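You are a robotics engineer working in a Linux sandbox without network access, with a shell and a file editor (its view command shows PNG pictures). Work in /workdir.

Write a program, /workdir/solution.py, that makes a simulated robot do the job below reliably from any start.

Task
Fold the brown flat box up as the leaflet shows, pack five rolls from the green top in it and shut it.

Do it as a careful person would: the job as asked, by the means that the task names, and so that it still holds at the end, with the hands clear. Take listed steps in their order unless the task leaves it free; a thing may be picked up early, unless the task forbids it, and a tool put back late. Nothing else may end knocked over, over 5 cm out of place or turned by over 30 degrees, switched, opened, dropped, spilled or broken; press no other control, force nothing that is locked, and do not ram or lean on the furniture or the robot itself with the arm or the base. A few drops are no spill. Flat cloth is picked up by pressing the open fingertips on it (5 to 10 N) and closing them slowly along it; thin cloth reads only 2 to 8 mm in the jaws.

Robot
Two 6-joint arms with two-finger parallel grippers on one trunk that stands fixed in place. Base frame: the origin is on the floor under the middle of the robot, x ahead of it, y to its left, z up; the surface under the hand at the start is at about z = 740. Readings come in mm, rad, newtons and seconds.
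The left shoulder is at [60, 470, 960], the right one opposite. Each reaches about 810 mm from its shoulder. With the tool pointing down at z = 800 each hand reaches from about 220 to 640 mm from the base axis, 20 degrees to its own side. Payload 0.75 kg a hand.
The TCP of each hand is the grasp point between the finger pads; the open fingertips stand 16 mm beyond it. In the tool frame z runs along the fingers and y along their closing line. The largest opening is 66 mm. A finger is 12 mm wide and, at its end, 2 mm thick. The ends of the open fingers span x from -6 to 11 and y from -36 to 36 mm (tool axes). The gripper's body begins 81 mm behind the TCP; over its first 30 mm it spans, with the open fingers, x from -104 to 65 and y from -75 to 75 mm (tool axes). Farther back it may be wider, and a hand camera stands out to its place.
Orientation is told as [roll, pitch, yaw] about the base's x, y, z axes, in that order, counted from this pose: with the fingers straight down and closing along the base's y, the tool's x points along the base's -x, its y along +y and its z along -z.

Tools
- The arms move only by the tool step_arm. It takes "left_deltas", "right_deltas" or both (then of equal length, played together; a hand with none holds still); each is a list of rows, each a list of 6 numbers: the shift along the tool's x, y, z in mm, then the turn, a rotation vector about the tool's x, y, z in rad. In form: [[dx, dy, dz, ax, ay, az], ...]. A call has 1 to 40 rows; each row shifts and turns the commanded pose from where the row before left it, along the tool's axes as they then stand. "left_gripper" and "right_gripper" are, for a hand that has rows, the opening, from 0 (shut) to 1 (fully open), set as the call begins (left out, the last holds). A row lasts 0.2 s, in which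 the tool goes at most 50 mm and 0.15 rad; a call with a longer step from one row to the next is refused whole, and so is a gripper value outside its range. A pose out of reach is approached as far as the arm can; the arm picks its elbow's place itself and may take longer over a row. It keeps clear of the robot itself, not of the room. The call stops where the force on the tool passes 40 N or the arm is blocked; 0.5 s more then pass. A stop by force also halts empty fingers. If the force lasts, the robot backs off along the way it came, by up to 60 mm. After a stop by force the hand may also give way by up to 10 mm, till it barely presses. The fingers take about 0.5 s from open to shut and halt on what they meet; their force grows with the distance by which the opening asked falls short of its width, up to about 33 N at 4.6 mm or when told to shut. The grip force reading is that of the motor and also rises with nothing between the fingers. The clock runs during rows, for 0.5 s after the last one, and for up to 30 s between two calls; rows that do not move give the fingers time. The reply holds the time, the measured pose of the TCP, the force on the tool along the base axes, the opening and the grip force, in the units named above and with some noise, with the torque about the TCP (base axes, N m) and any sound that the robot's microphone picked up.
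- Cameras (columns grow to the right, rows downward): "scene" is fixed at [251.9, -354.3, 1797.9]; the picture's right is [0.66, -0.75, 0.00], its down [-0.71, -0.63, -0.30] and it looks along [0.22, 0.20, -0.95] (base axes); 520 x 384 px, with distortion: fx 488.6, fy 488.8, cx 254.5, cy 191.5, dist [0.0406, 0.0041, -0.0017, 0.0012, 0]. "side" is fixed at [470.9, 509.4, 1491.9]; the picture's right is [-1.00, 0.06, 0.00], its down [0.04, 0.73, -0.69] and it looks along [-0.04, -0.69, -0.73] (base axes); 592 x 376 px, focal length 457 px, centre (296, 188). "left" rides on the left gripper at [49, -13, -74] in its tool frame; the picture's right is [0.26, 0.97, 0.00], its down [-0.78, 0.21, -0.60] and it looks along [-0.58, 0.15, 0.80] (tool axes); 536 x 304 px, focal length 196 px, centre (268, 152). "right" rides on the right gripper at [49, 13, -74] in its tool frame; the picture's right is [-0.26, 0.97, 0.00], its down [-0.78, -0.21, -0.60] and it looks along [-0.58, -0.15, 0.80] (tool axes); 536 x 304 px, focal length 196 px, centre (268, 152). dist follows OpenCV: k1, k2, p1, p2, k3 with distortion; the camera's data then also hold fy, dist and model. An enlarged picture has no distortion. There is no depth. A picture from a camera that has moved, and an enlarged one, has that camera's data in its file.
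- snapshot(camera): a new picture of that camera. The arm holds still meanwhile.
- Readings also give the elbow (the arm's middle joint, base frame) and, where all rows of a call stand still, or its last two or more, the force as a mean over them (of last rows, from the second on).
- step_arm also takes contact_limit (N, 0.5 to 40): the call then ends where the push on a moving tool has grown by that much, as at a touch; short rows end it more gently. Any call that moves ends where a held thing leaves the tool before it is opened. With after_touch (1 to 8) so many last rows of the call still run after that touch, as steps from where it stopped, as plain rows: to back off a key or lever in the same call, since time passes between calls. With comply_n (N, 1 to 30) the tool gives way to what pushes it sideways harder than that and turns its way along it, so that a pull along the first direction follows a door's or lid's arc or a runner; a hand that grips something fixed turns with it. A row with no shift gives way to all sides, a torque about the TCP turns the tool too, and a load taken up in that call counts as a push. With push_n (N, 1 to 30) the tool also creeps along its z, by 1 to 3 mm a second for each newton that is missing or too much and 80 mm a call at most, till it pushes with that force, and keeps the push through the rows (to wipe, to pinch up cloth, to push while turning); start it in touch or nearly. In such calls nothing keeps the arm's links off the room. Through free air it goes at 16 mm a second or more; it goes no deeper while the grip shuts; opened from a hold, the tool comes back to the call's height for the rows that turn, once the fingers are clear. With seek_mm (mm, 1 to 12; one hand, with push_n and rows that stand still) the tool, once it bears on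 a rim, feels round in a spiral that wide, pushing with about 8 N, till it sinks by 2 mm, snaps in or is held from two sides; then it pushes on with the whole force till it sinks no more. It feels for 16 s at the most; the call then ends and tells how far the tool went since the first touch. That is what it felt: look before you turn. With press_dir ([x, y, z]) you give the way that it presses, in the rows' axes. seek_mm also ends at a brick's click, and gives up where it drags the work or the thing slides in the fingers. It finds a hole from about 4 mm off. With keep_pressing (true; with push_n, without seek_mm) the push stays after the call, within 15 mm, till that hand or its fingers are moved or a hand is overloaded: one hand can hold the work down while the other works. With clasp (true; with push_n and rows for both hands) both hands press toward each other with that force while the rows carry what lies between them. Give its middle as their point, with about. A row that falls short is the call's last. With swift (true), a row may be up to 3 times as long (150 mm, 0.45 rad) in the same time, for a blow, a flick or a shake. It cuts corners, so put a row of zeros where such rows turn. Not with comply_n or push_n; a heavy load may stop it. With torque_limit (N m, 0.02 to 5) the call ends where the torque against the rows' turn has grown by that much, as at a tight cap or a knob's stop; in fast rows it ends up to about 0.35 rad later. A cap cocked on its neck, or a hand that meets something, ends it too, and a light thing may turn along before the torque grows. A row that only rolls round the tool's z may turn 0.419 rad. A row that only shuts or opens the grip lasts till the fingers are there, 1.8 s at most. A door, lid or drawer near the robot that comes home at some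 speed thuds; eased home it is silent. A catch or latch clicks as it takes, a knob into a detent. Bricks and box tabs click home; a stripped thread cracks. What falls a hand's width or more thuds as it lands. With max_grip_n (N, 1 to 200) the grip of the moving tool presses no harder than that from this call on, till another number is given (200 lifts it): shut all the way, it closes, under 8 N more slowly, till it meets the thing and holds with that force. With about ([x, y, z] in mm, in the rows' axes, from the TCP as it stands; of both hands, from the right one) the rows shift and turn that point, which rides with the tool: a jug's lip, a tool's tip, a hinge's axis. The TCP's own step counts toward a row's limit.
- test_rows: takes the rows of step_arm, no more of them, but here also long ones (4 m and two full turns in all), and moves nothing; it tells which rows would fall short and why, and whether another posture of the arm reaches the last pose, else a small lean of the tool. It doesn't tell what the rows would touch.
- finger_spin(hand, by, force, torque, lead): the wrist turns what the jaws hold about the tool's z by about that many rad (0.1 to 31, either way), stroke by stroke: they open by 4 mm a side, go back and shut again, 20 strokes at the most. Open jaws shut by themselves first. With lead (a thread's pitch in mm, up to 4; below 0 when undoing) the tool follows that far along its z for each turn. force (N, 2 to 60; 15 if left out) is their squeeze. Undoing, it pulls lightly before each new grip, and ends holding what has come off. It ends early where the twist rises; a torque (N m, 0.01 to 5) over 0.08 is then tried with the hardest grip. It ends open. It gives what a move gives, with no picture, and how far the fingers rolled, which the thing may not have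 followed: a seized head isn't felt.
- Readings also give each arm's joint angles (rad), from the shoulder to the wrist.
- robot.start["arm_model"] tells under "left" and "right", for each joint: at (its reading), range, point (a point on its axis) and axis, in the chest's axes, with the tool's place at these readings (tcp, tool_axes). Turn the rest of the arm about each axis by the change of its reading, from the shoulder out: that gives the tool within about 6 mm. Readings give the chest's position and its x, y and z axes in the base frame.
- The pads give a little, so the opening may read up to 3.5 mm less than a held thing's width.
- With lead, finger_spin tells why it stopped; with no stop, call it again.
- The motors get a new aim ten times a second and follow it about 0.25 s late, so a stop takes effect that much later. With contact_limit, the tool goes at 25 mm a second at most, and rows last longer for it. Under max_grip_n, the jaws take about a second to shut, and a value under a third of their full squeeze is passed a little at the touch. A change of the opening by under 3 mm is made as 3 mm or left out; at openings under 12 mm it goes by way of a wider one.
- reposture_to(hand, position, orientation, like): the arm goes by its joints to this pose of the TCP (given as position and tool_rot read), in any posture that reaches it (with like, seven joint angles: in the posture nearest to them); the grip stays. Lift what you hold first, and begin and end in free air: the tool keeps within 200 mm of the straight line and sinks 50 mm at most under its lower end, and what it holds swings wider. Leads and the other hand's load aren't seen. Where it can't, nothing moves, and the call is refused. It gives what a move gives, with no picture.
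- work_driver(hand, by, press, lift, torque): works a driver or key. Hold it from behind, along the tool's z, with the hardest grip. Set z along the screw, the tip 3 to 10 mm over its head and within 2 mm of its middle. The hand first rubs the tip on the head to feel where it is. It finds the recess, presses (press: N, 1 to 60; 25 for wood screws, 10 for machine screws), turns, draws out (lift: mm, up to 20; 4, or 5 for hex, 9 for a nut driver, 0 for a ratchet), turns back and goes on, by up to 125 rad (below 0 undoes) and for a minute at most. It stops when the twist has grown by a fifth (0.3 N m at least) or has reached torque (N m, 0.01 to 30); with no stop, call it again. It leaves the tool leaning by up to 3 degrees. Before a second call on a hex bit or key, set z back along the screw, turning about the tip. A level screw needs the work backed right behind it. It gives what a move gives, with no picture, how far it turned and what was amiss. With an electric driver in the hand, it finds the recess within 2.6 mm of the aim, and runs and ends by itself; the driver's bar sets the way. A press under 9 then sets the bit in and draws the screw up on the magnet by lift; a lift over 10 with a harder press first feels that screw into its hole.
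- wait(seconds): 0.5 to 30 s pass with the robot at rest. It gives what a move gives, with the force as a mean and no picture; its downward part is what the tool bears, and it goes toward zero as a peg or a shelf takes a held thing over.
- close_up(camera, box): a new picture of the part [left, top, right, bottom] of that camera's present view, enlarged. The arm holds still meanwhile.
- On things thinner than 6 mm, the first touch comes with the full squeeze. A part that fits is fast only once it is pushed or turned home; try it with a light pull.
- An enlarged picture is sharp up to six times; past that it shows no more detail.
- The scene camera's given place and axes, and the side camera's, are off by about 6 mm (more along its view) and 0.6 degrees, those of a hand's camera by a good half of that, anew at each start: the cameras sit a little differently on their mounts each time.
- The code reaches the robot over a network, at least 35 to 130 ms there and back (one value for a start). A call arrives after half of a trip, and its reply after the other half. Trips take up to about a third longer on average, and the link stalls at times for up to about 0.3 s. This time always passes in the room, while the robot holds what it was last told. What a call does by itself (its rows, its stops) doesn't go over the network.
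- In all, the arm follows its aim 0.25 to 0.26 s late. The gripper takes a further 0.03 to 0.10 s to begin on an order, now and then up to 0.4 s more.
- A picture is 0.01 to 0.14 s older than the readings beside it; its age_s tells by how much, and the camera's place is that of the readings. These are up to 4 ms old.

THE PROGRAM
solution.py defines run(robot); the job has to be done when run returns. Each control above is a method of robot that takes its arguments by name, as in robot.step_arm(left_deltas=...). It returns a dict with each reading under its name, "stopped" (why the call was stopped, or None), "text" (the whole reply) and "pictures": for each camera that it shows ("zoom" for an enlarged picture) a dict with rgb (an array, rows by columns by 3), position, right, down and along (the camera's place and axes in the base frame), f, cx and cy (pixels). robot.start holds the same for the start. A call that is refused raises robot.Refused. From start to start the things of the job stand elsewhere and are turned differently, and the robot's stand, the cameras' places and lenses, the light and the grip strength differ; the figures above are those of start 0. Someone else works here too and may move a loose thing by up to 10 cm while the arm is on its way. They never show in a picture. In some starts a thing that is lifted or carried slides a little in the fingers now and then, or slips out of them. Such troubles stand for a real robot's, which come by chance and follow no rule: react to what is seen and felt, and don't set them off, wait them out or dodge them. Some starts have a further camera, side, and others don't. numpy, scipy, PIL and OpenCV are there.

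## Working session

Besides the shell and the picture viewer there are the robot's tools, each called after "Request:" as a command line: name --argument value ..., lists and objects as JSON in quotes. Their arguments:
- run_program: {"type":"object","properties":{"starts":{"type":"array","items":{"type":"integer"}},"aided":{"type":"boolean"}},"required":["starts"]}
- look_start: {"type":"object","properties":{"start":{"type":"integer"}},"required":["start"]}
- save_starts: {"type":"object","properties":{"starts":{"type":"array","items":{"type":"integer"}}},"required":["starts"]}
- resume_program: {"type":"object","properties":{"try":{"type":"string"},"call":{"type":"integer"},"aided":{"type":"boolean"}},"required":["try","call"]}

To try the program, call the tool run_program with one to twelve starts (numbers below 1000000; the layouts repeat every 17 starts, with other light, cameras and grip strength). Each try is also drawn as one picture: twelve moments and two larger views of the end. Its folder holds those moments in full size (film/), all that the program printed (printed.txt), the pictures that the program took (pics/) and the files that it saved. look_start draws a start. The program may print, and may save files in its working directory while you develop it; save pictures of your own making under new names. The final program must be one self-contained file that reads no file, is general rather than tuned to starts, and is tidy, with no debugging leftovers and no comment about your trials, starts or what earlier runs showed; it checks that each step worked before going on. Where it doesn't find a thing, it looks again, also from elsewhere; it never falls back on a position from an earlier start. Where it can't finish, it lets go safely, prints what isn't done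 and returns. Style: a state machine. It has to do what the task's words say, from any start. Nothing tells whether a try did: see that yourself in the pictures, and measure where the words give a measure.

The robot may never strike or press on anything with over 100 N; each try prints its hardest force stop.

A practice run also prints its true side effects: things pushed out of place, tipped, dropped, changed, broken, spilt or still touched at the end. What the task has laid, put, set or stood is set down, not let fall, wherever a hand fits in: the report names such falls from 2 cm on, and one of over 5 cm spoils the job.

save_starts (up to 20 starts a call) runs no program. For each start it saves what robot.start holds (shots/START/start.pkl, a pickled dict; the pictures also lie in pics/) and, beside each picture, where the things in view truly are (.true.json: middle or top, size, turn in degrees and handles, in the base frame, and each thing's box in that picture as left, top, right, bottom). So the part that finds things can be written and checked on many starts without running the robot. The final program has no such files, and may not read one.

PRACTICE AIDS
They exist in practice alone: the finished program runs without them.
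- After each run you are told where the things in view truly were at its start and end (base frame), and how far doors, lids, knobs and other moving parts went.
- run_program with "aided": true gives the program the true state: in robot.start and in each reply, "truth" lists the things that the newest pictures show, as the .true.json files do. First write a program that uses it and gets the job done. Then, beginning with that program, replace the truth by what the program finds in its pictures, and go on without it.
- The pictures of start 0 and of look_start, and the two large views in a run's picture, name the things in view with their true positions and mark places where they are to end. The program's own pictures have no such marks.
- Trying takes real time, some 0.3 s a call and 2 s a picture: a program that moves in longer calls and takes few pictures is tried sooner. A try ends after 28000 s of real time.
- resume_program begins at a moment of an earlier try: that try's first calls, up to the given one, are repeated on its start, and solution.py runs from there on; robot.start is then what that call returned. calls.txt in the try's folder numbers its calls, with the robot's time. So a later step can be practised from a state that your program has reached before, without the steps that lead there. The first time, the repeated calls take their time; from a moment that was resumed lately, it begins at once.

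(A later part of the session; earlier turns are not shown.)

```bash
cd /workdir; cat src/3_world.py src/4_rig.py
```

```text
# ----------------------------------------------------------------------------------------------------------- world

PLACE = slice(0, 3)
FOLDS = slice(3, 17)
FIXED_CAMERA = {"scene": slice(17, 23), "side": slice(23, 29)}
JOINT_OFFSET = {"left": slice(29, 35), "right": slice(35, 41)}
PLAY = {"left": slice(41, 47), "right": slice(47, 53)}
MOUNT_TURN = {"left": slice(53, 56), "right": slice(56, 59)}
PLAY_SIGMA = vec(0.6, 0.6, 0.6, 0.002, 0.002, 0.002)


def fold_index(name):
    return FOLDS.start + HINGES.index(name)


class World:
    """Kalman estimate of the box's place and folds, of the arms' joint offsets and of the cameras' mounts."""

    def __init__(self):
        self.x, sigma = np.zeros(59), np.zeros(59)
        sigma[PLACE], sigma[FOLDS] = (30, 30, 0.1), 0.05
        for part in FIXED_CAMERA.values():
            sigma[part] = (6, 6, 10, 0.01, 0.01, 0.01)
        for hand in SHOULDER:
            sigma[JOINT_OFFSET[hand]] = (0.015, 0.015, 0.02, 0.04, 0.04, 0.04)
            sigma[PLAY[hand]], sigma[MOUNT_TURN[hand]] = PLAY_SIGMA, 0.005
        self.cov = np.diag(sigma ** 2)

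    def box(self, x=None):
        return on_table(*(self.x if x is None else x)[PLACE])

    def folds(self, x=None):
        return dict(zip(HINGES, (self.x if x is None else x)[FOLDS]))

    def fold(self, name):
        return self.x[fold_index(name)]

    def reset(self, index, value, sigma):
        self.x[index] = value
        self.cov[index, :] = self.cov[:, index] = 0
        self.cov[index, index] = sigma ** 2

    def expect(self, folds, sigma):
        for name, angle in folds.items():
            self.reset(fold_index(name), angle, sigma)

    def loosen(self, mm, degrees):
        self.cov[PLACE, PLACE] += np.diag(vec(mm, mm, math.radians(degrees)) ** 2)

    def moved_to(self, box):
        self.x[PLACE] = *box[:2, 3], math.radians(bearing(box[:, 0]))
        self.loosen(8, 3)

    def tool(self, hand, q, x=None):
        return arm_frames(hand, q + (self.x if x is None else x)[JOINT_OFFSET[hand]])[-1]

    def camera(self, view, x=None):
        x = self.x if x is None else x
        if view.name in FIXED_CAMERA:
            return view.given @ nudge(x[FIXED_CAMERA[view.name]])
        return (self.tool(view.name, view.joints, x) @ nudge(x[PLAY[view.name]])
                @ about(TIP, turn(x[MOUNT_TURN[view.name]])) @ view.mount)

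    def box_in(self, view, x=None):
        return inverse(self.camera(view, x)) @ self.box(x)

    def fit(self, view, x, reaches, panels):
        """The estimate and its covariance after fitting these panels' outline from x on; None without enough of it."""
        parts = [PLACE, FOLDS] + [table[view.name] for table in (FIXED_CAMERA, JOINT_OFFSET, PLAY, MOUNT_TURN)
                                  if view.name in table]
        steps, prior = np.diag(np.sqrt(np.diag(self.cov)) * 1e-3), np.linalg.inv(self.cov)
        for reach in reaches:
            placed, frames = self.box_in(view, x), panel_frames(self.folds(x))
            outline = Outline(view, placed, frames, reach, panels)
            if outline.count < 12:
                return None
            misfit, jac = outline.misfit(placed, frames), np.zeros((outline.count, len(x)))
            for part in parts:
                for i in np.flatnonzero(steps.diagonal()[part] > (1e-4 if part is FOLDS else 0)) + part.start:
                    y = x + steps[i]
                    moved = (placed, panel_frames(self.folds(y))) if part is FOLDS else (self.box_in(view, y), frames)
                    jac[:, i] = (outline.misfit(*moved) - misfit) / steps[i, i]
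            x, info = robust_step(misfit, jac, x, self.x, prior, max(reach / 4, 0.4), 0.5)
        cov = np.linalg.inv(info)
        return x, (cov + cov.T) / 2

    def see(self, view, options=(), reach=12, earlier=()):
        """Takes in a picture of the box and tells whether the model fits it.

        It chooses among the options for unsure folds, with the help of earlier pictures of the box as it stands.
        """
        sights = [(other, other.box) for other in earlier]
        if view.name in PLAY:
            for i, sigma in enumerate(PLAY_SIGMA):
                self.reset(PLAY[view.name].start + i, 0.0, sigma)
        steady = [name for name in PANELS if not options or name not in carried_by(options[0])]
        x = (self.fit(view, self.x, [r for r in (40, 24, 12, 6) if r <= reach], steady) or [self.x])[0]
        trials = []
        for option in likely_folds([(view, self.box_in(view, x))] + sights, self.folds(x), options) if options else [{}]:
            trial, guess = copy.deepcopy(self), x.copy()
            trial.expect(option, 6.0)
            guess[FOLDS] = np.where([name in option for name in HINGES], trial.x[FOLDS], x[FOLDS])
            fitted = trial.fit(view, guess, (8, 4, 2, 1.5), PANELS)
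            if fitted:
                seen = view, self.box_in(view, fitted[0]), panel_frames(self.folds(fitted[0]))
                shown, lacking = edge_support(*seen)
                if outline_clash(*seen) < 0.25 and lacking < 0.4 * shown:
                    surprise = np.minimum(((fitted[0] - self.x)[FOLDS] / 15) ** 2, 10).sum()
                    support = sum(likeness(*sight, seen[2]) for sight in [seen[:2]] + sights)
                    trials.append((support - surprise, fitted))
        if not trials:
            return False
        _, fitted = max(trials, key=lambda trial: trial[0])
        self.x, self.cov = fitted
        for name in options[0] if options else ():
            if self.cov[fold_index(name), fold_index(name)] > 9:
                self.expect({name: self.fold(name)}, 3.0)
        view.pose, view.box = self.camera(view), self.box_in(view)
        return True
# ------------------------------------------------------------------------------------------------------------ arms

LEVER = vec(450, 450, 350, 200, 200, 40)
STIFFNESS = vec(43, 265, 227, 10.4, 37, 10.4) * 1e3
FULL_GRIP = 200


def pose_read(reading, hand):
    rot = Rotation.from_euler("xyz", reading[hand + "_tool_rot"]).as_matrix() @ DOWN
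    return frame(rot, reading[hand + "_position"])


def row_of(a, b):
    d = inverse(a) @ b
    return [float(x) for x in (*d[:3, 3], *rotvec_of(d[:3, :3]))]


class Hand:
    """One arm with its gripper and camera. It is led by its joints, ahead of them by what their friction takes."""

    def __init__(self, name, robot, world):
        self.name, self.robot, self.world = name, robot, world
        self.read(robot.start)
        self.learned = {1: np.zeros(6), -1: np.zeros(6)}
        self.taken_at, self.clicks, self.other, self.cast = None, 0, None, None
        self.start_here()
        picture = robot.start["pictures"][name]
        self.given_mount, self.fitted_mount = inverse(self.reading) @ View(name, picture).given, None
        self.view(picture)

    def read(self, reading):
        self.reading = pose_read(reading, self.name)
        listed = np.delete(reading[self.name + "_joint angles"], 2)
        q = joints_for(self.name, self.reading, listed)
        self.q = listed if q is None or abs(listed[4]) < 0.1 else q
        self.width, self.grip = reading[self.name + "_width"], reading[self.name + "_grasp_force"]
        self.force = np.linalg.norm(reading[self.name + "_ft_force"])

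    def start_here(self):
        self.sent, self.aim = self.reading, self.q.copy()
        self.way, self.lag, self.run_up, self.press = np.zeros(6), np.zeros(6), np.zeros(6), 0.0

    def drop_plans(self):
        """Forgets what was planned and not played."""
        commanded = joints_for(self.name, self.sent, self.q)
        self.aim, self.press = self.q.copy(), 0.0
        self.lag = np.zeros(6) if commanded is None else np.clip(self.q - commanded, -0.03, 0.03)

    @property
    def pose(self):
        return self.world.tool(self.name, self.q)

    @property
    def goal(self):
        return self.world.tool(self.name, self.aim)

    def joints(self, pose):
        offset = self.world.x[JOINT_OFFSET[self.name]]
        q = joints_for(self.name, pose, self.aim + offset)
        if q is None:
            raise Setback(f"a pose is out of the {self.name} hand's reach")
        return q - offset

    def wrist_turn(self, pose):
        """How far the last joint is turned at a pose; large where it is out of reach."""
        q = joints_for(self.name, pose)
        return 9.0 if q is None else abs(q[5])

    def friction_lag(self, q, way):
        behind = apply(arm_frames(self.name, q)[-1], vec(0, 0, -90))
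        reach = np.linalg.norm((behind - SHOULDER[self.name])[:2])
        forward = vec(-4, -17, -6, -3, -7, -4) * 1e-3 + self.learned[1]
        backward = vec(3, max(12 + 0.1 * (reach - 280), 12), 10, 4, 3, 3) * 1e-3 + self.learned[-1]
        return np.where(way > 0, forward, backward)

    def plan(self, poses, step=30.0, twist=0.11, press=0.0, at=0.0):
        """Commands that carry the tool through true poses, at last pressing down with a point of its closing line."""
        commands, self.run_up = [], np.zeros(6)
        poses = spaced([self.goal] + list(poses), step, twist)
        for pose, push in zip(poses, np.linspace(self.press, press, len(poses) + 1)[1:]):
            q = self.joints(pose)
            dq = q - self.aim
            way = np.where(np.abs(dq) < 1e-6, self.way, np.sign(dq))
            self.run_up = np.where(way == self.way, self.run_up, 0) + np.abs(dq)
            self.lag += np.clip(self.friction_lag(q, way) - self.lag, -8 * np.abs(dq), 8 * np.abs(dq))
            self.aim, self.way = q, way
            wrench = np.concatenate([-push * EZ, np.cross(pose[:3, :3] @ (TIP + at * EY), -push * EZ)])
            lead = jacobian(self.name, q).T @ wrench / STIFFNESS
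            lead[1] *= np.interp(self.lag[1], (-0.01, 0.02), (1.0, 1.35))
            commands.append(arm_frames(self.name, q - self.lag + lead)[-1])
        self.press = press
        return commands

    def correction(self):
        """The next command that takes up what is left of the joints' misses."""
        miss = self.aim - self.q
        for j in np.flatnonzero(np.abs(miss) * LEVER > 0.5):
            way = np.sign(miss[j])
            ahead = self.q[j] - (self.aim[j] - self.lag[j])
            usual = self.friction_lag(self.aim, np.full(6, way))[j]
            if way != self.way[j] or way * (ahead - usual) > 0.004:
                self.lag[j] = usual + way * 0.002
            else:
                self.lag[j] -= 0.8 * miss[j]
            self.way[j] = way
        return arm_frames(self.name, self.aim - self.lag)[-1]

    def send(self, commands, width=None, grip=None):
        """Plays commands, with an opening in mm and a limit on the grip in N."""
        orders, stops = {} if grip is None else {"max_grip_n": grip}, 0
        if width is not None:
            orders[self.name + "_gripper"] = float(np.clip(width / OPEN, 0, 1))
        while commands:
            commands = spaced([self.sent] + commands, 48, 0.14)
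            part, commands = commands[:40], commands[40:]
            orders[self.name + "_deltas"] = [row_of(a, b) for a, b in zip([self.sent] + part, part)]
            reply = self.robot.step_arm(**orders)
            self.read(reply)
            self.other.read(reply)
            self.sent = part[-1]
            self.listen(reply)
            beyond = next((key for key in reply if "out of reach" in key), None)
            if reply["stopped"]:
                row, kept = re.search(r"row (\d+)", reply["stopped"]), self.other.sent
                self.other.sent = self.other.reading
                self.reset_commands(reply)
                stops += 1
                if not ("left the tool" in reply["stopped"] and row) or self.taken_at is not None or stops > 4:
                    self.other.start_here()
                    self.start_here()
                    raise Setback(reply["stopped"])
                commands = part[int(row.group(1)) - 1:] + commands
                if self.other.press or self.other.width < 20:
                    self.other.send([kept])
            elif beyond:
                self.reset_commands(reply)
                self.start_here()
                raise Setback(beyond)

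    def reset_commands(self, reply):
        """After a stop the commanded pose is not known; this makes it that of the readings."""
        position, angles, joints = (list(reply[f"{self.name}_{key}"]) for key in ("position", "tool_rot", "joint angles"))
        self.sent = self.reading
        with contextlib.suppress(self.robot.Refused):
            self.listen(self.robot.reposture_to(hand=self.name, position=position, orientation=angles, like=joints))

    def listen(self, reply):
        self.clicks += str(reply.get("heard", "")).count("click")

    def push(self, poses, width=None, grip=None, settle=0, tolerance=1.0, **way):
        """Goes through poses, in touch with something or not, and corrects the last up to `settle` times."""
        self.send(self.plan(poses, **way), width, grip)
        self.settle(settle, tolerance)

    def move(self, poses, width=None, grip=None, settle=0, tolerance=1.0, **way):
        """Goes through poses in free air, and learns from the miss how the joints lag."""
        self.send(self.plan(poses, **way), width, grip)
        for j in np.flatnonzero(self.run_up > 0.02):
            self.learned[int(self.way[j])][j] += 0.4 * np.clip(self.q[j] - self.aim[j], -0.015, 0.015)
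        self.settle(settle, tolerance)

    def settle(self, times, tolerance):
        for _ in range(times):
            mm, degrees = apart(self.goal @ shift(*TIP), self.pose @ shift(*TIP))
            if mm < tolerance and degrees < tolerance / 2:
                return
            self.send([self.correction()])

    def set_width(self, width, rows=2, grip=None):
        self.send([self.sent] * rows, width, grip)

    def travel(self, goal, width=None, above=110.0, then=(), **way):
        """Goes up, across and down to a pose, turning the wrist the way that keeps it off its stops."""
        a, b = self.pose, goal.copy()
        a[2, 3], b[2, 3] = max(a[2, 3], TABLE_Z + above), max(b[2, 3], TABLE_Z + above)
        a, b = (pose if (near := within_reach(self.name, pose, 6)) is None else near for pose in (a, b))
        qa = self.joints(a) + self.world.x[JOINT_OFFSET[self.name]]
        qb = joints_for(self.name, b)
        if qb is None:
            raise Setback(f"a pose is out of the {self.name} hand's reach")
        if abs(qb[3]) > 2:
            qb = joints_for(self.name, b, np.zeros(6))
        path = [frame(arm_frames(self.name, qa + k * (qb - qa))[-1][:3, :3], a[:3, 3] + k * (b - a)[:3, 3])
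                for k in np.linspace(0, 1, 7)]
        path = [pose if (near := within_reach(self.name, pose, 5)) is None else near for pose in path]
        grip = FULL_GRIP if self.taken_at is None else None
        self.move(path + [goal, *then], width, grip, step=45, twist=0.13, **way)

    def view(self, picture):
        view = View(self.name, picture, self.cast)
        if self.fitted_mount is None and self.width > OPEN - 4:
            self.fitted_mount = fit_mount(view, self.given_mount, self.width)
        q = joints_for(self.name, view.given @ inverse(self.given_mount), self.q)
        view.joints = self.q.copy() if q is None or abs(self.q[4]) < 0.1 else q
        view.mount = self.given_mount if self.fitted_mount is None else self.fitted_mount
        view.pose = self.world.camera(view)
        return view

    def look(self):
        view = self.view(self.robot.snapshot(camera=self.name)["pictures"][self.name])
        view.hide(view.pose @ inverse(view.mount), self.width)
        view.hide(self.other.pose, self.other.width)
        return view


def jaws(base, side, point, roll, width, lean=0.0):
    """Jaws that close along a frame's x, with the inner fingertip at a point and the outer one rolled up."""
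    rot = turn_deg(-EY, roll) @ turn_deg(EX, lean) @ np.column_stack([side * EY, side * EX, -EZ])
    return base @ frame(rot, point - rot @ (TIP - side * width / 2 * EY))


class Across:
    """Poses of a hand whose jaws close across one of the box's creases, in that crease's frame."""

    def __init__(self, hand, name, along=0.0, lean=0.0):
        self.hand, self.local, self.lean = hand, crease_frame(name, along), lean
        turns = {}
        for self.side in (1, -1):
            upright = within_reach(hand.name, self.inner(vec(0, 0, 20), 0, OPEN, 0))
            turns[self.side] = 9.0 if upright is None else hand.wrist_turn(upright)
        self.side = min(turns, key=turns.get)

    @property
    def frame(self):
        return self.hand.world.box() @ self.local

    def inner(self, point, roll, width, lean=None):
        return jaws(self.frame, self.side, point, roll, width, self.lean if lean is None else lean)

    def middle(self, point, roll, width, lean=None):
        return self.inner(point - width / 2 * xz(roll), roll, width, lean)

    def outer(self, point, roll, width=OPEN, lean=None):
        return self.inner(point - width * xz(roll), roll, width, lean)

    def inner_tip(self):
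        return apply(inverse(self.frame) @ self.hand.pose, TIP - self.side * self.hand.width / 2 * EY)
```

```bash
cd /workdir; cat src/5_moves.py; cat src/dev.py
```

```text
# ----------------------------------------------------------------------------------------------------------- moves

PRESSED = -0.5
MOST_ROLL = 47
PAD_SLOPE = 5.0
BACK_SLOPE = 24.7
FLAP_ALONG = {"near side": 0, "far side": -45, "near wing": -227, "far wing": -245, "tuck": 0, "rim": 0}


def up(mm):
    return shift(0, 0, mm)


def span(length, pin, fold, roll):
    """With the inner fingertip `pin` before the crease: the opening at which the outer finger meets the flap, and
    how far up its pad the flap's edge is."""
    over = length * sin(fold - roll) - pin * sin(roll) - HALF * cos(roll)
    if fold - roll > 90 - PAD_SLOPE:
        return (pin * sin(fold) + HALF + HALF * cos(fold)) / sin(fold - roll), over
    reach = (length * cos(fold) + pin) * cos(roll) + (length * sin(fold) - HALF) * sin(roll)
    return reach + HALF * sin(fold - roll) - sin(PAD_SLOPE) * over, over


def rest_after(fold):
    """Where a crease springs back to from a fold."""
    return max(0.59 * (fold - 15), 0.0)


class FlapPass:
    """One pass of one hand over a flap: the inner finger pins the card, the outer one rolls the flap up and over.
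    On a flat flap, `outer` (0 to 1) shifts the press from the inner finger to the outer one."""

    def __init__(self, across, name, outer):
        self.across, self.hand, self.name, self.slid = across, across.hand, name, False
        self.length = FLAP_LENGTH[name]
        self.start = max(self.hand.world.fold(name), 0.0)
        extent = span(self.length, 0, self.start, 0)[0]
        self.pin = min(61 - extent, 12 if self.start < 8 else 0.8 * self.length)
        self.width = min(extent + self.pin + (5 if self.start < 38 else 11), OPEN)
        self.outer = outer if self.start < 6 else 0.0
        self.roll = np.interp(self.start, (6, 10, 30), (-2.4, -1.5, 1)) - 1.2 * self.outer

    def over(self, height=None):
        if height is None:
            height = max(self.length * sin(self.start) + 14, 30)
        return self.across.inner(vec(-self.pin, 0, height), self.roll, self.width)

    def lean(self):
        """The lean along the crease that keeps the wrist from lying straight as the hand rolls."""
        def bend(lean):
            poses = (self.across.inner(vec(-20, 0, 30), roll, 2, lean) for roll in range(25, 53, 7))
            return min(0.4, *(0 if (q := joints_for(self.hand.name, pose)) is None else q[4] for pose in poses))
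        return max((0, 10, -10), key=lambda lean: bend(lean) - abs(lean) * 1e-3)

    def draw_in(self):
        """Draws the outer fingertip along the top against the flap's edge, so that the inner one lands as far from
        the crease as the jaws allow. If it stood on the rim, the lip would bend at its second crease instead."""
        hand, at = self.hand, self.across.side * self.width / 2

        def pose(height):
            return self.across.outer(vec(self.width - self.pin, 0, height - HALF), -6.5, self.width)

        down = hand.plan([pose(0)], 3, 0.05) + hand.plan([pose(-1)], 0.5, 0.1, 5, at)
        self.pin += 9
        hand.send(down + hand.plan([pose(-1)], 2, 0.1, 5, at))

    def land(self):
        hand = self.hand
        at = -self.across.side * self.width * np.interp(self.start, (6, 10, 30), (0.25, 0.45, 0.5)) * (1 - self.outer)
        hand.move([self.over()], settle=1)
        hand.move([self.over(5)], step=15, settle=2, tolerance=0.8)
        if self.name == "rim" or self.outer:
            self.draw_in()
        hand.send(hand.plan([self.over(0)], 4, 0.1) + hand.plan([self.over(PRESSED)], 0.3, 0.1, 14, at))
        if not 21 < hand.force < 28:
            hand.push([self.over(PRESSED)], press=np.clip(39 - hand.force, 4, 24), at=at)

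    def fold(self, last):
        """Folds the flap toward `last` as far as this hold allows; gives how far that is."""
        hand, across, length, start = self.hand, self.across, self.length, self.start
        side, lean = across.side, self.lean()
        outward = unit((across.frame[:3, 3] - SHOULDER[hand.name])[:2]) @ across.frame[:2, 0]
        press = min(hand.press, 14) + np.interp(outward, (-0.7, 0, 0.7), (-2, 1, 5))
        tip, pin, pull, first = self.pin, self.pin, 0.0, []
        if start < 38:
            hand.set_width(self.width - 14, rows=1, grip=8)
            tip, pin, pull = -across.inner_tip()[0], hand.width + 0.5 - span(length, 0, start, 0)[0], 3.0
            self.slid = start < 6 and tip < 1.5
            first = hand.plan([across.inner(vec(-tip - pull, 0, PRESSED), self.roll, hand.width)], 2, 0.025,
                              press, -side * hand.width / 4)
        over = span(length, pin, start, 0)[1]
        most = next((roll for roll in range(MOST_ROLL, 20, -3)
                     if spare_reach(hand.name, across.inner(vec(-tip - 6, 0, 0), roll, 15, lean)) > 12), 20)
        rolls = np.linspace(0, most, 48)
        folds = [a + min(math.degrees(math.asin(min((over + pin * sin(a) + HALF * cos(a)) / length, 1))), 80)
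                 for a in rolls]
        end = last if folds[-1] - most > 43 else min(folds[-1], last)
        pad = most + PAD_SLOPE
        while span(length, pin, end, most)[0] < 3 or (
                end > 140 and (length * cos(end) + pin) * cos(pad) + (length * sin(end) - HALF) * sin(pad) < 0):
            end -= 1

        def at(fold):
            roll = np.interp(fold, folds, rolls)
            width = span(length, pin, fold, roll)[0]
            point = vec(-tip - pull * (1 + min((fold - start) / 40, 1)), 0, PRESSED)
            return across.inner(point, roll, width, lean * np.clip((roll - 12) / 20, 0, 1)), width

        stops = np.linspace(start, end, math.ceil((end - start) / 22) + 1)
        for a, b in zip(stops, stops[1:]):
            width, press = at(b)[1], max(press - max(hand.force - 30, 0) - 1.5 * (a > 60), 6)
            path = hand.plan([at(fold)[0] for fold in np.linspace(a, b, 4)[1:]], 4, 0.035 if a < 25 else 0.06,
                             press, -side * width / 2)
            grip = 5 if self.name == "rim" and a > 30 else 9 if b < 70 else 13
            try:
                hand.send(first + path, max(width - (6 if b < 100 else 1.5), 0), grip)
            except Setback:
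                end = (a + b) / 2
                break
            if self.name == "rim" and a < 6 and hand.width < 61.5:
                end, self.slid = b, hand.grip > 3
                break
            first = []
        tip, pull = -across.inner_tip()[0], 0.0
        hand.push([at(end)[0]], press=4, at=-side * hand.width / 2)
        back = max(rest_after(end), start) - 6
        for fold in np.linspace(end, back, math.ceil((end - back) / 24) + 1)[1:]:
            pose, width = at(fold)
            hand.push([pose], width + 1, FULL_GRIP, step=8, twist=0.1, press=3, at=-side * width / 2)
        hand.send(hand.plan([up(3) @ pose], 2, 0.1) + hand.plan([up(length + 14) @ pose], 25, 0.1))
        return end


FINGERTIP = np.array([(x, y, 0) for x in (-4.65, 4.65) for y in (0, 3.1)])


def ear_pose(hand, name, fold, width=20.0, gap=0.0):
    """One fingertip low on the outer face of an ear that stands at this fold, leaning away from the other hand."""
    s, e = (1 if "far" in name else -1), (1 if "front" in name else -1)
    box, ear = hand.world.box(), panel_frames({PANELS[name][0]: 77, name: fold})[name]
    point, normal = apply(ear, vec(118.5 * s, 126 * e, -HALF)), -ear[:3, 2]
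    lean = turn_deg(EY, s * np.interp(fold, (20, 70, 140), (5, 0, -16)))
    pose = within_reach(hand.name, box @ about(point, lean) @ pointing(point, -90 * e, 24, 180), 19)
    if pose is None:
        raise Setback(f"the {name} is out of reach")
    clear = (-(FINGERTIP * (1, -s * e, 1)) @ (inverse(box) @ pose)[:3, :3].T @ normal).max()
    aside = box[:3, :3] @ (normal * clear + s * gap * EX)
    return frame(pos=aside) @ pose @ shift(0, s * e * width / 2, 0)


def ear_view(name):
    """Where a hand looks at an ear from, in the box's frame."""
    s, e = (1 if "far" in name else -1), (1 if "front" in name else -1)
    return pointing(vec(50 * s - 20, 125 * e, 100), -75 * e, 10)


def lip_point(front, lip, r, off=0.0):
    """A point on the outer face of the rim and inner wall, r from the rim's crease (the front crease's frame)."""
    return (WALL * xz(front) + RIM * xz(front + min(0.75 * lip, 90)) + (r - RIM) * xz(front + lip)
            + (HALF + off) * xz(front + lip - 90))


def front_folds(front, lip):
    rim = min(0.75 * lip, 82)
    return {"front": front, "rim": rim, "inner": lip - rim}


def side_pose(box, name, r, fold, out=0.0, lift=0.0):
    """The right hand astride a side wall, r from its crease, leaning to the back."""
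    s = 1 if "far" in name else -1
    tip = vec(s * (106.5 + r * cos(fold) + out), -25, r * sin(fold) + lift)
    return box @ about(tip, turn_deg(EY, s * (90 - fold))) @ pointing(tip, 90, 25, 180)


def paddle(across, back, lid, at=134.0, width=OPEN):
    """The back of the inner finger under the lid, `at` from its crease."""
    roll = -45
    end = WALL * xz(back) + LID * xz(back + lid) + HALF * xz(back + lid - 90)
    tip = end - (LID - at) * xz(max(back + lid, 90 + BACK_SLOPE + roll))
    return across.inner(tip + 3.1 * xz(roll) * np.clip((160 - back - lid) / 50, 0, 1), roll, width)


def poke(across, y, z, roll=-50):
    """Shut fingertips that come from before the front wall, at a point of the box's middle plane."""
    return across.inner(vec(y - 81.6, 0, z - HALF) + 3.1 * xz(roll), roll, 0)


def tuck_face(rise, fold, r, off=0.0):
    """y and z of a point on the tuck flap's outer face, with the lid risen by an angle from shut."""
    way = rise - fold
    return (vec(-81.6 + LID * cos(rise), 54.2 + LID * sin(rise)) + r * vec(cos(way), sin(way))
            + (HALF + off) * vec(-sin(way), cos(way)))


def is_in(box, point):
    return (np.abs(apply(inverse(box), vec(*point, 0))[:2]) < (106, 81)).all()


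def floor_at(box, point):
    return TABLE_Z + CARD if is_in(box, point) else TABLE_Z


def roll_hold(hand, point, tilt, others, box):
    """The pose in which a hand, so much tilted, has a roll with its fingers clear of other rolls and walls, or None."""
    if np.linalg.norm(point - SHOULDER[hand][:2]) > 600 + HAND * sin(tilt):
        return None
    outward, spare = bearing(point - SHOULDER[hand][:2]), 12 if tilt < 42 else 5
    for toward in outward + np.array(sorted(range(-85, 91, 5), key=abs)):
        pose = pointing(vec(*point, floor_at(box, point) + 13), toward, tilt) @ shift(0, 0, 6)
        parts = apply(pose, [(TIP[0], side * 39, 8) for side in (1, -1)] + [(65, y, -81) for y in (-45, 0, 45)])
        low = parts[parts[:, 2] < TABLE_Z + ROLL_HEIGHT + 12, :2]
        if (all(np.linalg.norm(low - other, axis=1).min() > ROLL_RADIUS + 15 for other in others)
                and clear_of_walls(box, pose) and all(is_handy(hand, up(z) @ pose, spare) for z in (0, 65))):
            return pose
    return None


def clear_of_walls(box, pose):
    """Whether the open fingers stay off the walls of the box as the tool comes straight down to a pose."""
    fingers = apply(inverse(box) @ pose, [finger_section(side, 62, back) for side in (1, -1) for back in (0, 25, 48)])
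    beyond = np.maximum(np.abs(fingers[..., 0]) - 106, np.abs(fingers[..., 1] + 2.5) - 75)
    return (beyond < 0).all() or (beyond > 13).all()
# ================= DEV HOOKS =================
import sys,pickle,base64,zlib,time,traceback,copy
np.set_printoptions(linewidth=200,suppress=True,precision=1)
SHORT={'right side':'near side','left side':'far side','right front ear':'near front ear','left front ear':'far front ear','right back ear':'near back ear','left back ear':'far back ear','front wall':'front','wall top':'rim','inner wall':'inner','back wall':'back','lid':'lid','lid flap':'tuck','right lid wing':'near wing','left lid wing':'far wing'}
def truth(reply):
    out={}
    for t in reply.get('truth',None) or []:
        n=t['name']
        if n=='brown flat box': out['box']=(*t['centre'],(t['yaw']+360)%360-180,t['tilt'])
        elif 'now' in t and n.startswith('brown'): out[SHORT.get(n[15:],n[15:])]=t['now']
        elif n=='roll': out.setdefault('rolls',[]).append((*t['centre'],t.get('tilt',0)))
    return out
def brief(n): return ''.join(w[0] for w in n.split()).upper() if ' ' in n else n
LOGF=open('log.txt','w'); LOOKF=open('looks.pkl','wb'); MARKS={}; G={}
def log(*a): print(*a,file=LOGF); LOGF.flush()
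def where():
    f=sys._getframe(2); names=[]
    while f and len(names)<2:
        n=f.f_code.co_name
        if n not in ('send','push','move','settle','set_width','travel','g','dev_send','look','observe','look_from','dev_see','wrapped','<lambda>','scene_view'): names.append(f'{n}:{f.f_lineno}')
        f=f.f_back
    return names[0]
def tline(tr):
    b=tr.get('box')
    return ' '.join(f'{brief(k)}={v:.0f}' for k,v in sorted(tr.items()) if k not in('box','rolls') and abs(v)>0.6)+(f' box {b[0]:.0f} {b[1]:.0f} {b[3]:.0f}'+(f' UP {b[2]:.0f} {b[4]}' if b[2]>742 or b[4]>1 else '') if b else '')
class Counted:
    def __init__(self,robot,n=0): self._r=robot; self.n=n; self.start=robot.start; self.Refused=robot.Refused; self.last=robot.start; self.picture=None
    def __getattr__(self,k):
        f=getattr(self._r,k)
        def g(**kw):
            self.n+=1
            r=self.last=f(**kw)
            if 'left_ft_force' in r:
                if r['stopped']: log('   stop;',r['stopped'],'forces before',G.get('F'),'after',r['left_ft_force'],r['right_ft_force'])
                G['F']=r['left_ft_force'],r['right_ft_force']
            if k in('snapshot','close_up'): self.picture=list(r['pictures'].values())[0]
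            if k=='step_arm':
                name='left' if 'left_deltas' in kw else 'right'; job=G['job']; hand=getattr(job,name)
                q=joints_for(name,pose_read(r,name),hand.aim); q=hand.q if q is None else q
                B=inverse(job.world.box()); T=B@job.world.tool(name,q); w=r[name+'_width']
                tip=apply(T,TIP); miss=tip-apply(B@hand.goal,TIP); F=B[:3,:3]@np.array(r[name+'_ft_force'])
                f0=lambda v:','.join(f'{x:.0f}' for x in v)
                extra=' '.join(f'[{kk[:60]}: {str(v)[:75]}]' for kk,v in r.items() if (kk not in self.start and kk!='truth' and 'joints allow' not in kk and 'mean force' not in kk and 'stops so far' not in kk and 'stopped in' not in kk) or (kk=='stopped' and v))
                log(f"{self.n} {r['t']:.0f}s {where()} {name[0].upper()}{len(kw[name+'_deltas'])} tip {f0(tip)} miss {f0(miss)} w{w:.0f} g{r[name+'_grasp_force']:.0f} F{f0(F)} |",tline(truth(r)),extra)
            return r
        return g
_see=World.see
def dev_see(self,view,options=(),reach=12,earlier=()):
    R=G['robot']; tr=truth(R.last); before=dict(x=self.x.copy(),cov=self.cov.copy()); t0=time.time()
    ok=_see(self,view,options,reach,earlier); f=self.folds(); b=tr.get('box')
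    p={k:(cv2.imencode('.png',np.ascontiguousarray(v[:,:,::-1]))[1] if k=='rgb' else v) for k,v in R.picture.items()}
    pickle.dump(dict(n=R.n,where=where(),name=view.name,picture=p,hidden=np.packbits(view.hidden),joints=view.joints,mount=getattr(view,'mount',None),options=list(options),reach=reach,earlier=len(earlier),truth=tr,ok=ok,after=self.x.copy(),**before),LOOKF); LOOKF.flush()
    errs=' '.join(f'{brief(k)}={f[k]:.0f}/{tr[k]:.0f}' for k in HINGES if k in tr and (abs(f[k]-tr[k])>3 or (options and k in options[0]))) if tr else ' '.join(f'{brief(k)}={v:.0f}' for k,v in f.items() if abs(v)>0.6)
    log(f"{R.n} SEE {view.name} {where()} {'ok' if ok else 'FAIL'} clash {outline_clash(view,self.box_in(view),panel_frames(f)):.2f} {time.time()-t0:.1f}s box",
        f'{self.x[0]:.0f} {self.x[1]:.0f} {math.degrees(self.x[2]):.1f}', 'err',vec(self.x[0]-b[0],self.x[1]-b[1],math.degrees(self.x[2])-b[3]) if b else '',errs)
    if OPTS.get('truth')=='1' and tr:
        bad={k:tr[k] for k in HINGES if k in tr and abs(f[k]-tr[k])>5}
        if bad or not ok:
            self.x,self.cov=before['x'],before['cov']
            self.expect({k:tr[k] for k in HINGES if k in tr and (abs(tr[k]-self.fold(k))>2 or k in bad)},1.0)
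            if b and not ok and view.name!='scene':
                for i,(v,s) in enumerate(((b[0],3),(b[1],3),(math.radians(b[3]),0.02))): self.reset(i,v,s)
            ok2=_see(self,view,(),reach); log('    truth used',list(bad),ok2); ok=ok2 or bool(b)
    return ok
World.see=dev_see
def snapshot_job(job):
    d={k:v for k,v in job.__dict__.items() if k not in('robot','world','left','right','scene','pinning')}
    hands={h.name:{k:v for k,v in h.__dict__.items() if k not in('robot','world','other')} for h in (job.left,job.right)}
    scene={k:v for k,v in job.scene.__dict__.items() if not(isinstance(v,np.ndarray) and v.size>100)}
    return copy.deepcopy(dict(job=d,hands=hands,world=job.world.__dict__,scene=scene,pinning=job.pinning.name if job.pinning else None))
def restore_job(m,robot):
    job=Job.__new__(Job); job.__dict__.update(m['job']); job.robot=robot; job.world=World(); job.world.__dict__.update(m['world'])
    for n,d in m['hands'].items():
        h=Hand.__new__(Hand); h.__dict__.update(d); h.robot,h.world=robot,job.world; h.__dict__.setdefault("taken_at",None); h.__dict__.setdefault("cast",None); setattr(job,n,h)
    job.left.other,job.right.other=job.right,job.left
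    job.scene=View.__new__(View); job.scene.__dict__.update(m['scene']); job.pinning=getattr(job,m['pinning']) if m['pinning'] else None
    return job
def fingerprint(r):
    if 'right_position' in r: return np.array([*r['left_position'],*r['right_position'],r['t']])
    p=list(r['pictures'].values())[0]; return np.array([*p['position'],p['f'],p['cx'],p['cy'],p['rgb'].mean()])
def mismatch(m,r):
    if 'right_position' in r: return sum(np.abs(m['hands'][h]['reading'][:3,3]-r[h+'_position']).sum() for h in SHOULDER)
    return np.abs(m['print']-fingerprint(r)).sum()
def mark(label,state=None):
    key=f"{label}.{G['robot'].n}"; MARKS[key]=dict(snapshot_job(G['job']),call=G['robot'].n,state=state or label,print=fingerprint(G['robot'].last))
    pickle.dump(MARKS,open('marks.pkl','wb')); log('=== MARK',key,f"real {time.time()-G['t0']:.0f}")
class Enough(Exception): pass
def wrap_state(name):
    f=getattr(Job,name)
    def wrapped(self):
        mark(name)
        if name==OPTS.get('stop'): raise Enough()
        try: return f(self)
        except (Setback,G['robot'].Refused) as e:
            log('!!! SETBACK',name,e,' <- '.join(f'{x.name}:{x.lineno}' for x in traceback.extract_tb(e.__traceback__)[:0:-1]))
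            G['setbacks']=G.get('setbacks',0)+1
            if G['setbacks']>int(OPTS.get('setbacks',99)): raise Enough()
            raise
    setattr(Job,name,wrapped)
def shot(name,centre=(0,0,30),half=190):
    job=G['job']; job.scene_view(apply(job.world.box(),[np.array(centre)+half*vec(np.cos(a),np.sin(a),0) for a in np.arange(0,6.28,0.5)]))
    cv2.imwrite(name+'.png',G['robot'].picture['rgb'][:,:,::-1]); log('SHOT',name,tline(truth(G['robot'].last)),np.round(truth(G['robot'].last).get('rolls',[])).tolist())
real_run=run
def run(robot):
    G['t0']=time.time()
    for n in STEPS: wrap_state(n)
    if STATE and robot.start.get("t",1)>0:
        m=min(pickle.loads(zlib.decompress(base64.b64decode(STATE))),key=lambda m:mismatch(m,robot.start)); R=G['robot']=Counted(robot,m['call']); job=restore_job(m,R); state=OPTS.get('state',m['state'])
    else:
        R=G['robot']=Counted(robot); job=Job(R); state='survey'
    G['job']=job; log('start keys',list(robot.start)[:5])
    try:
        if 'experiment' in globals(): experiment(job)
        else: real_run(R,job,state)
    except Enough: pass
    except Exception: log(traceback.format_exc()[-700:]); print(traceback.format_exc()[-300:])
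    shot('end'); log('END real',round(time.time()-G['t0']),'offsets',*(np.degrees(job.world.x[s]) for s in JOINT_OFFSET.values()))
    print('calls',R.n,'setbacks',G.get('setbacks',0)); print(' '*2600)
```

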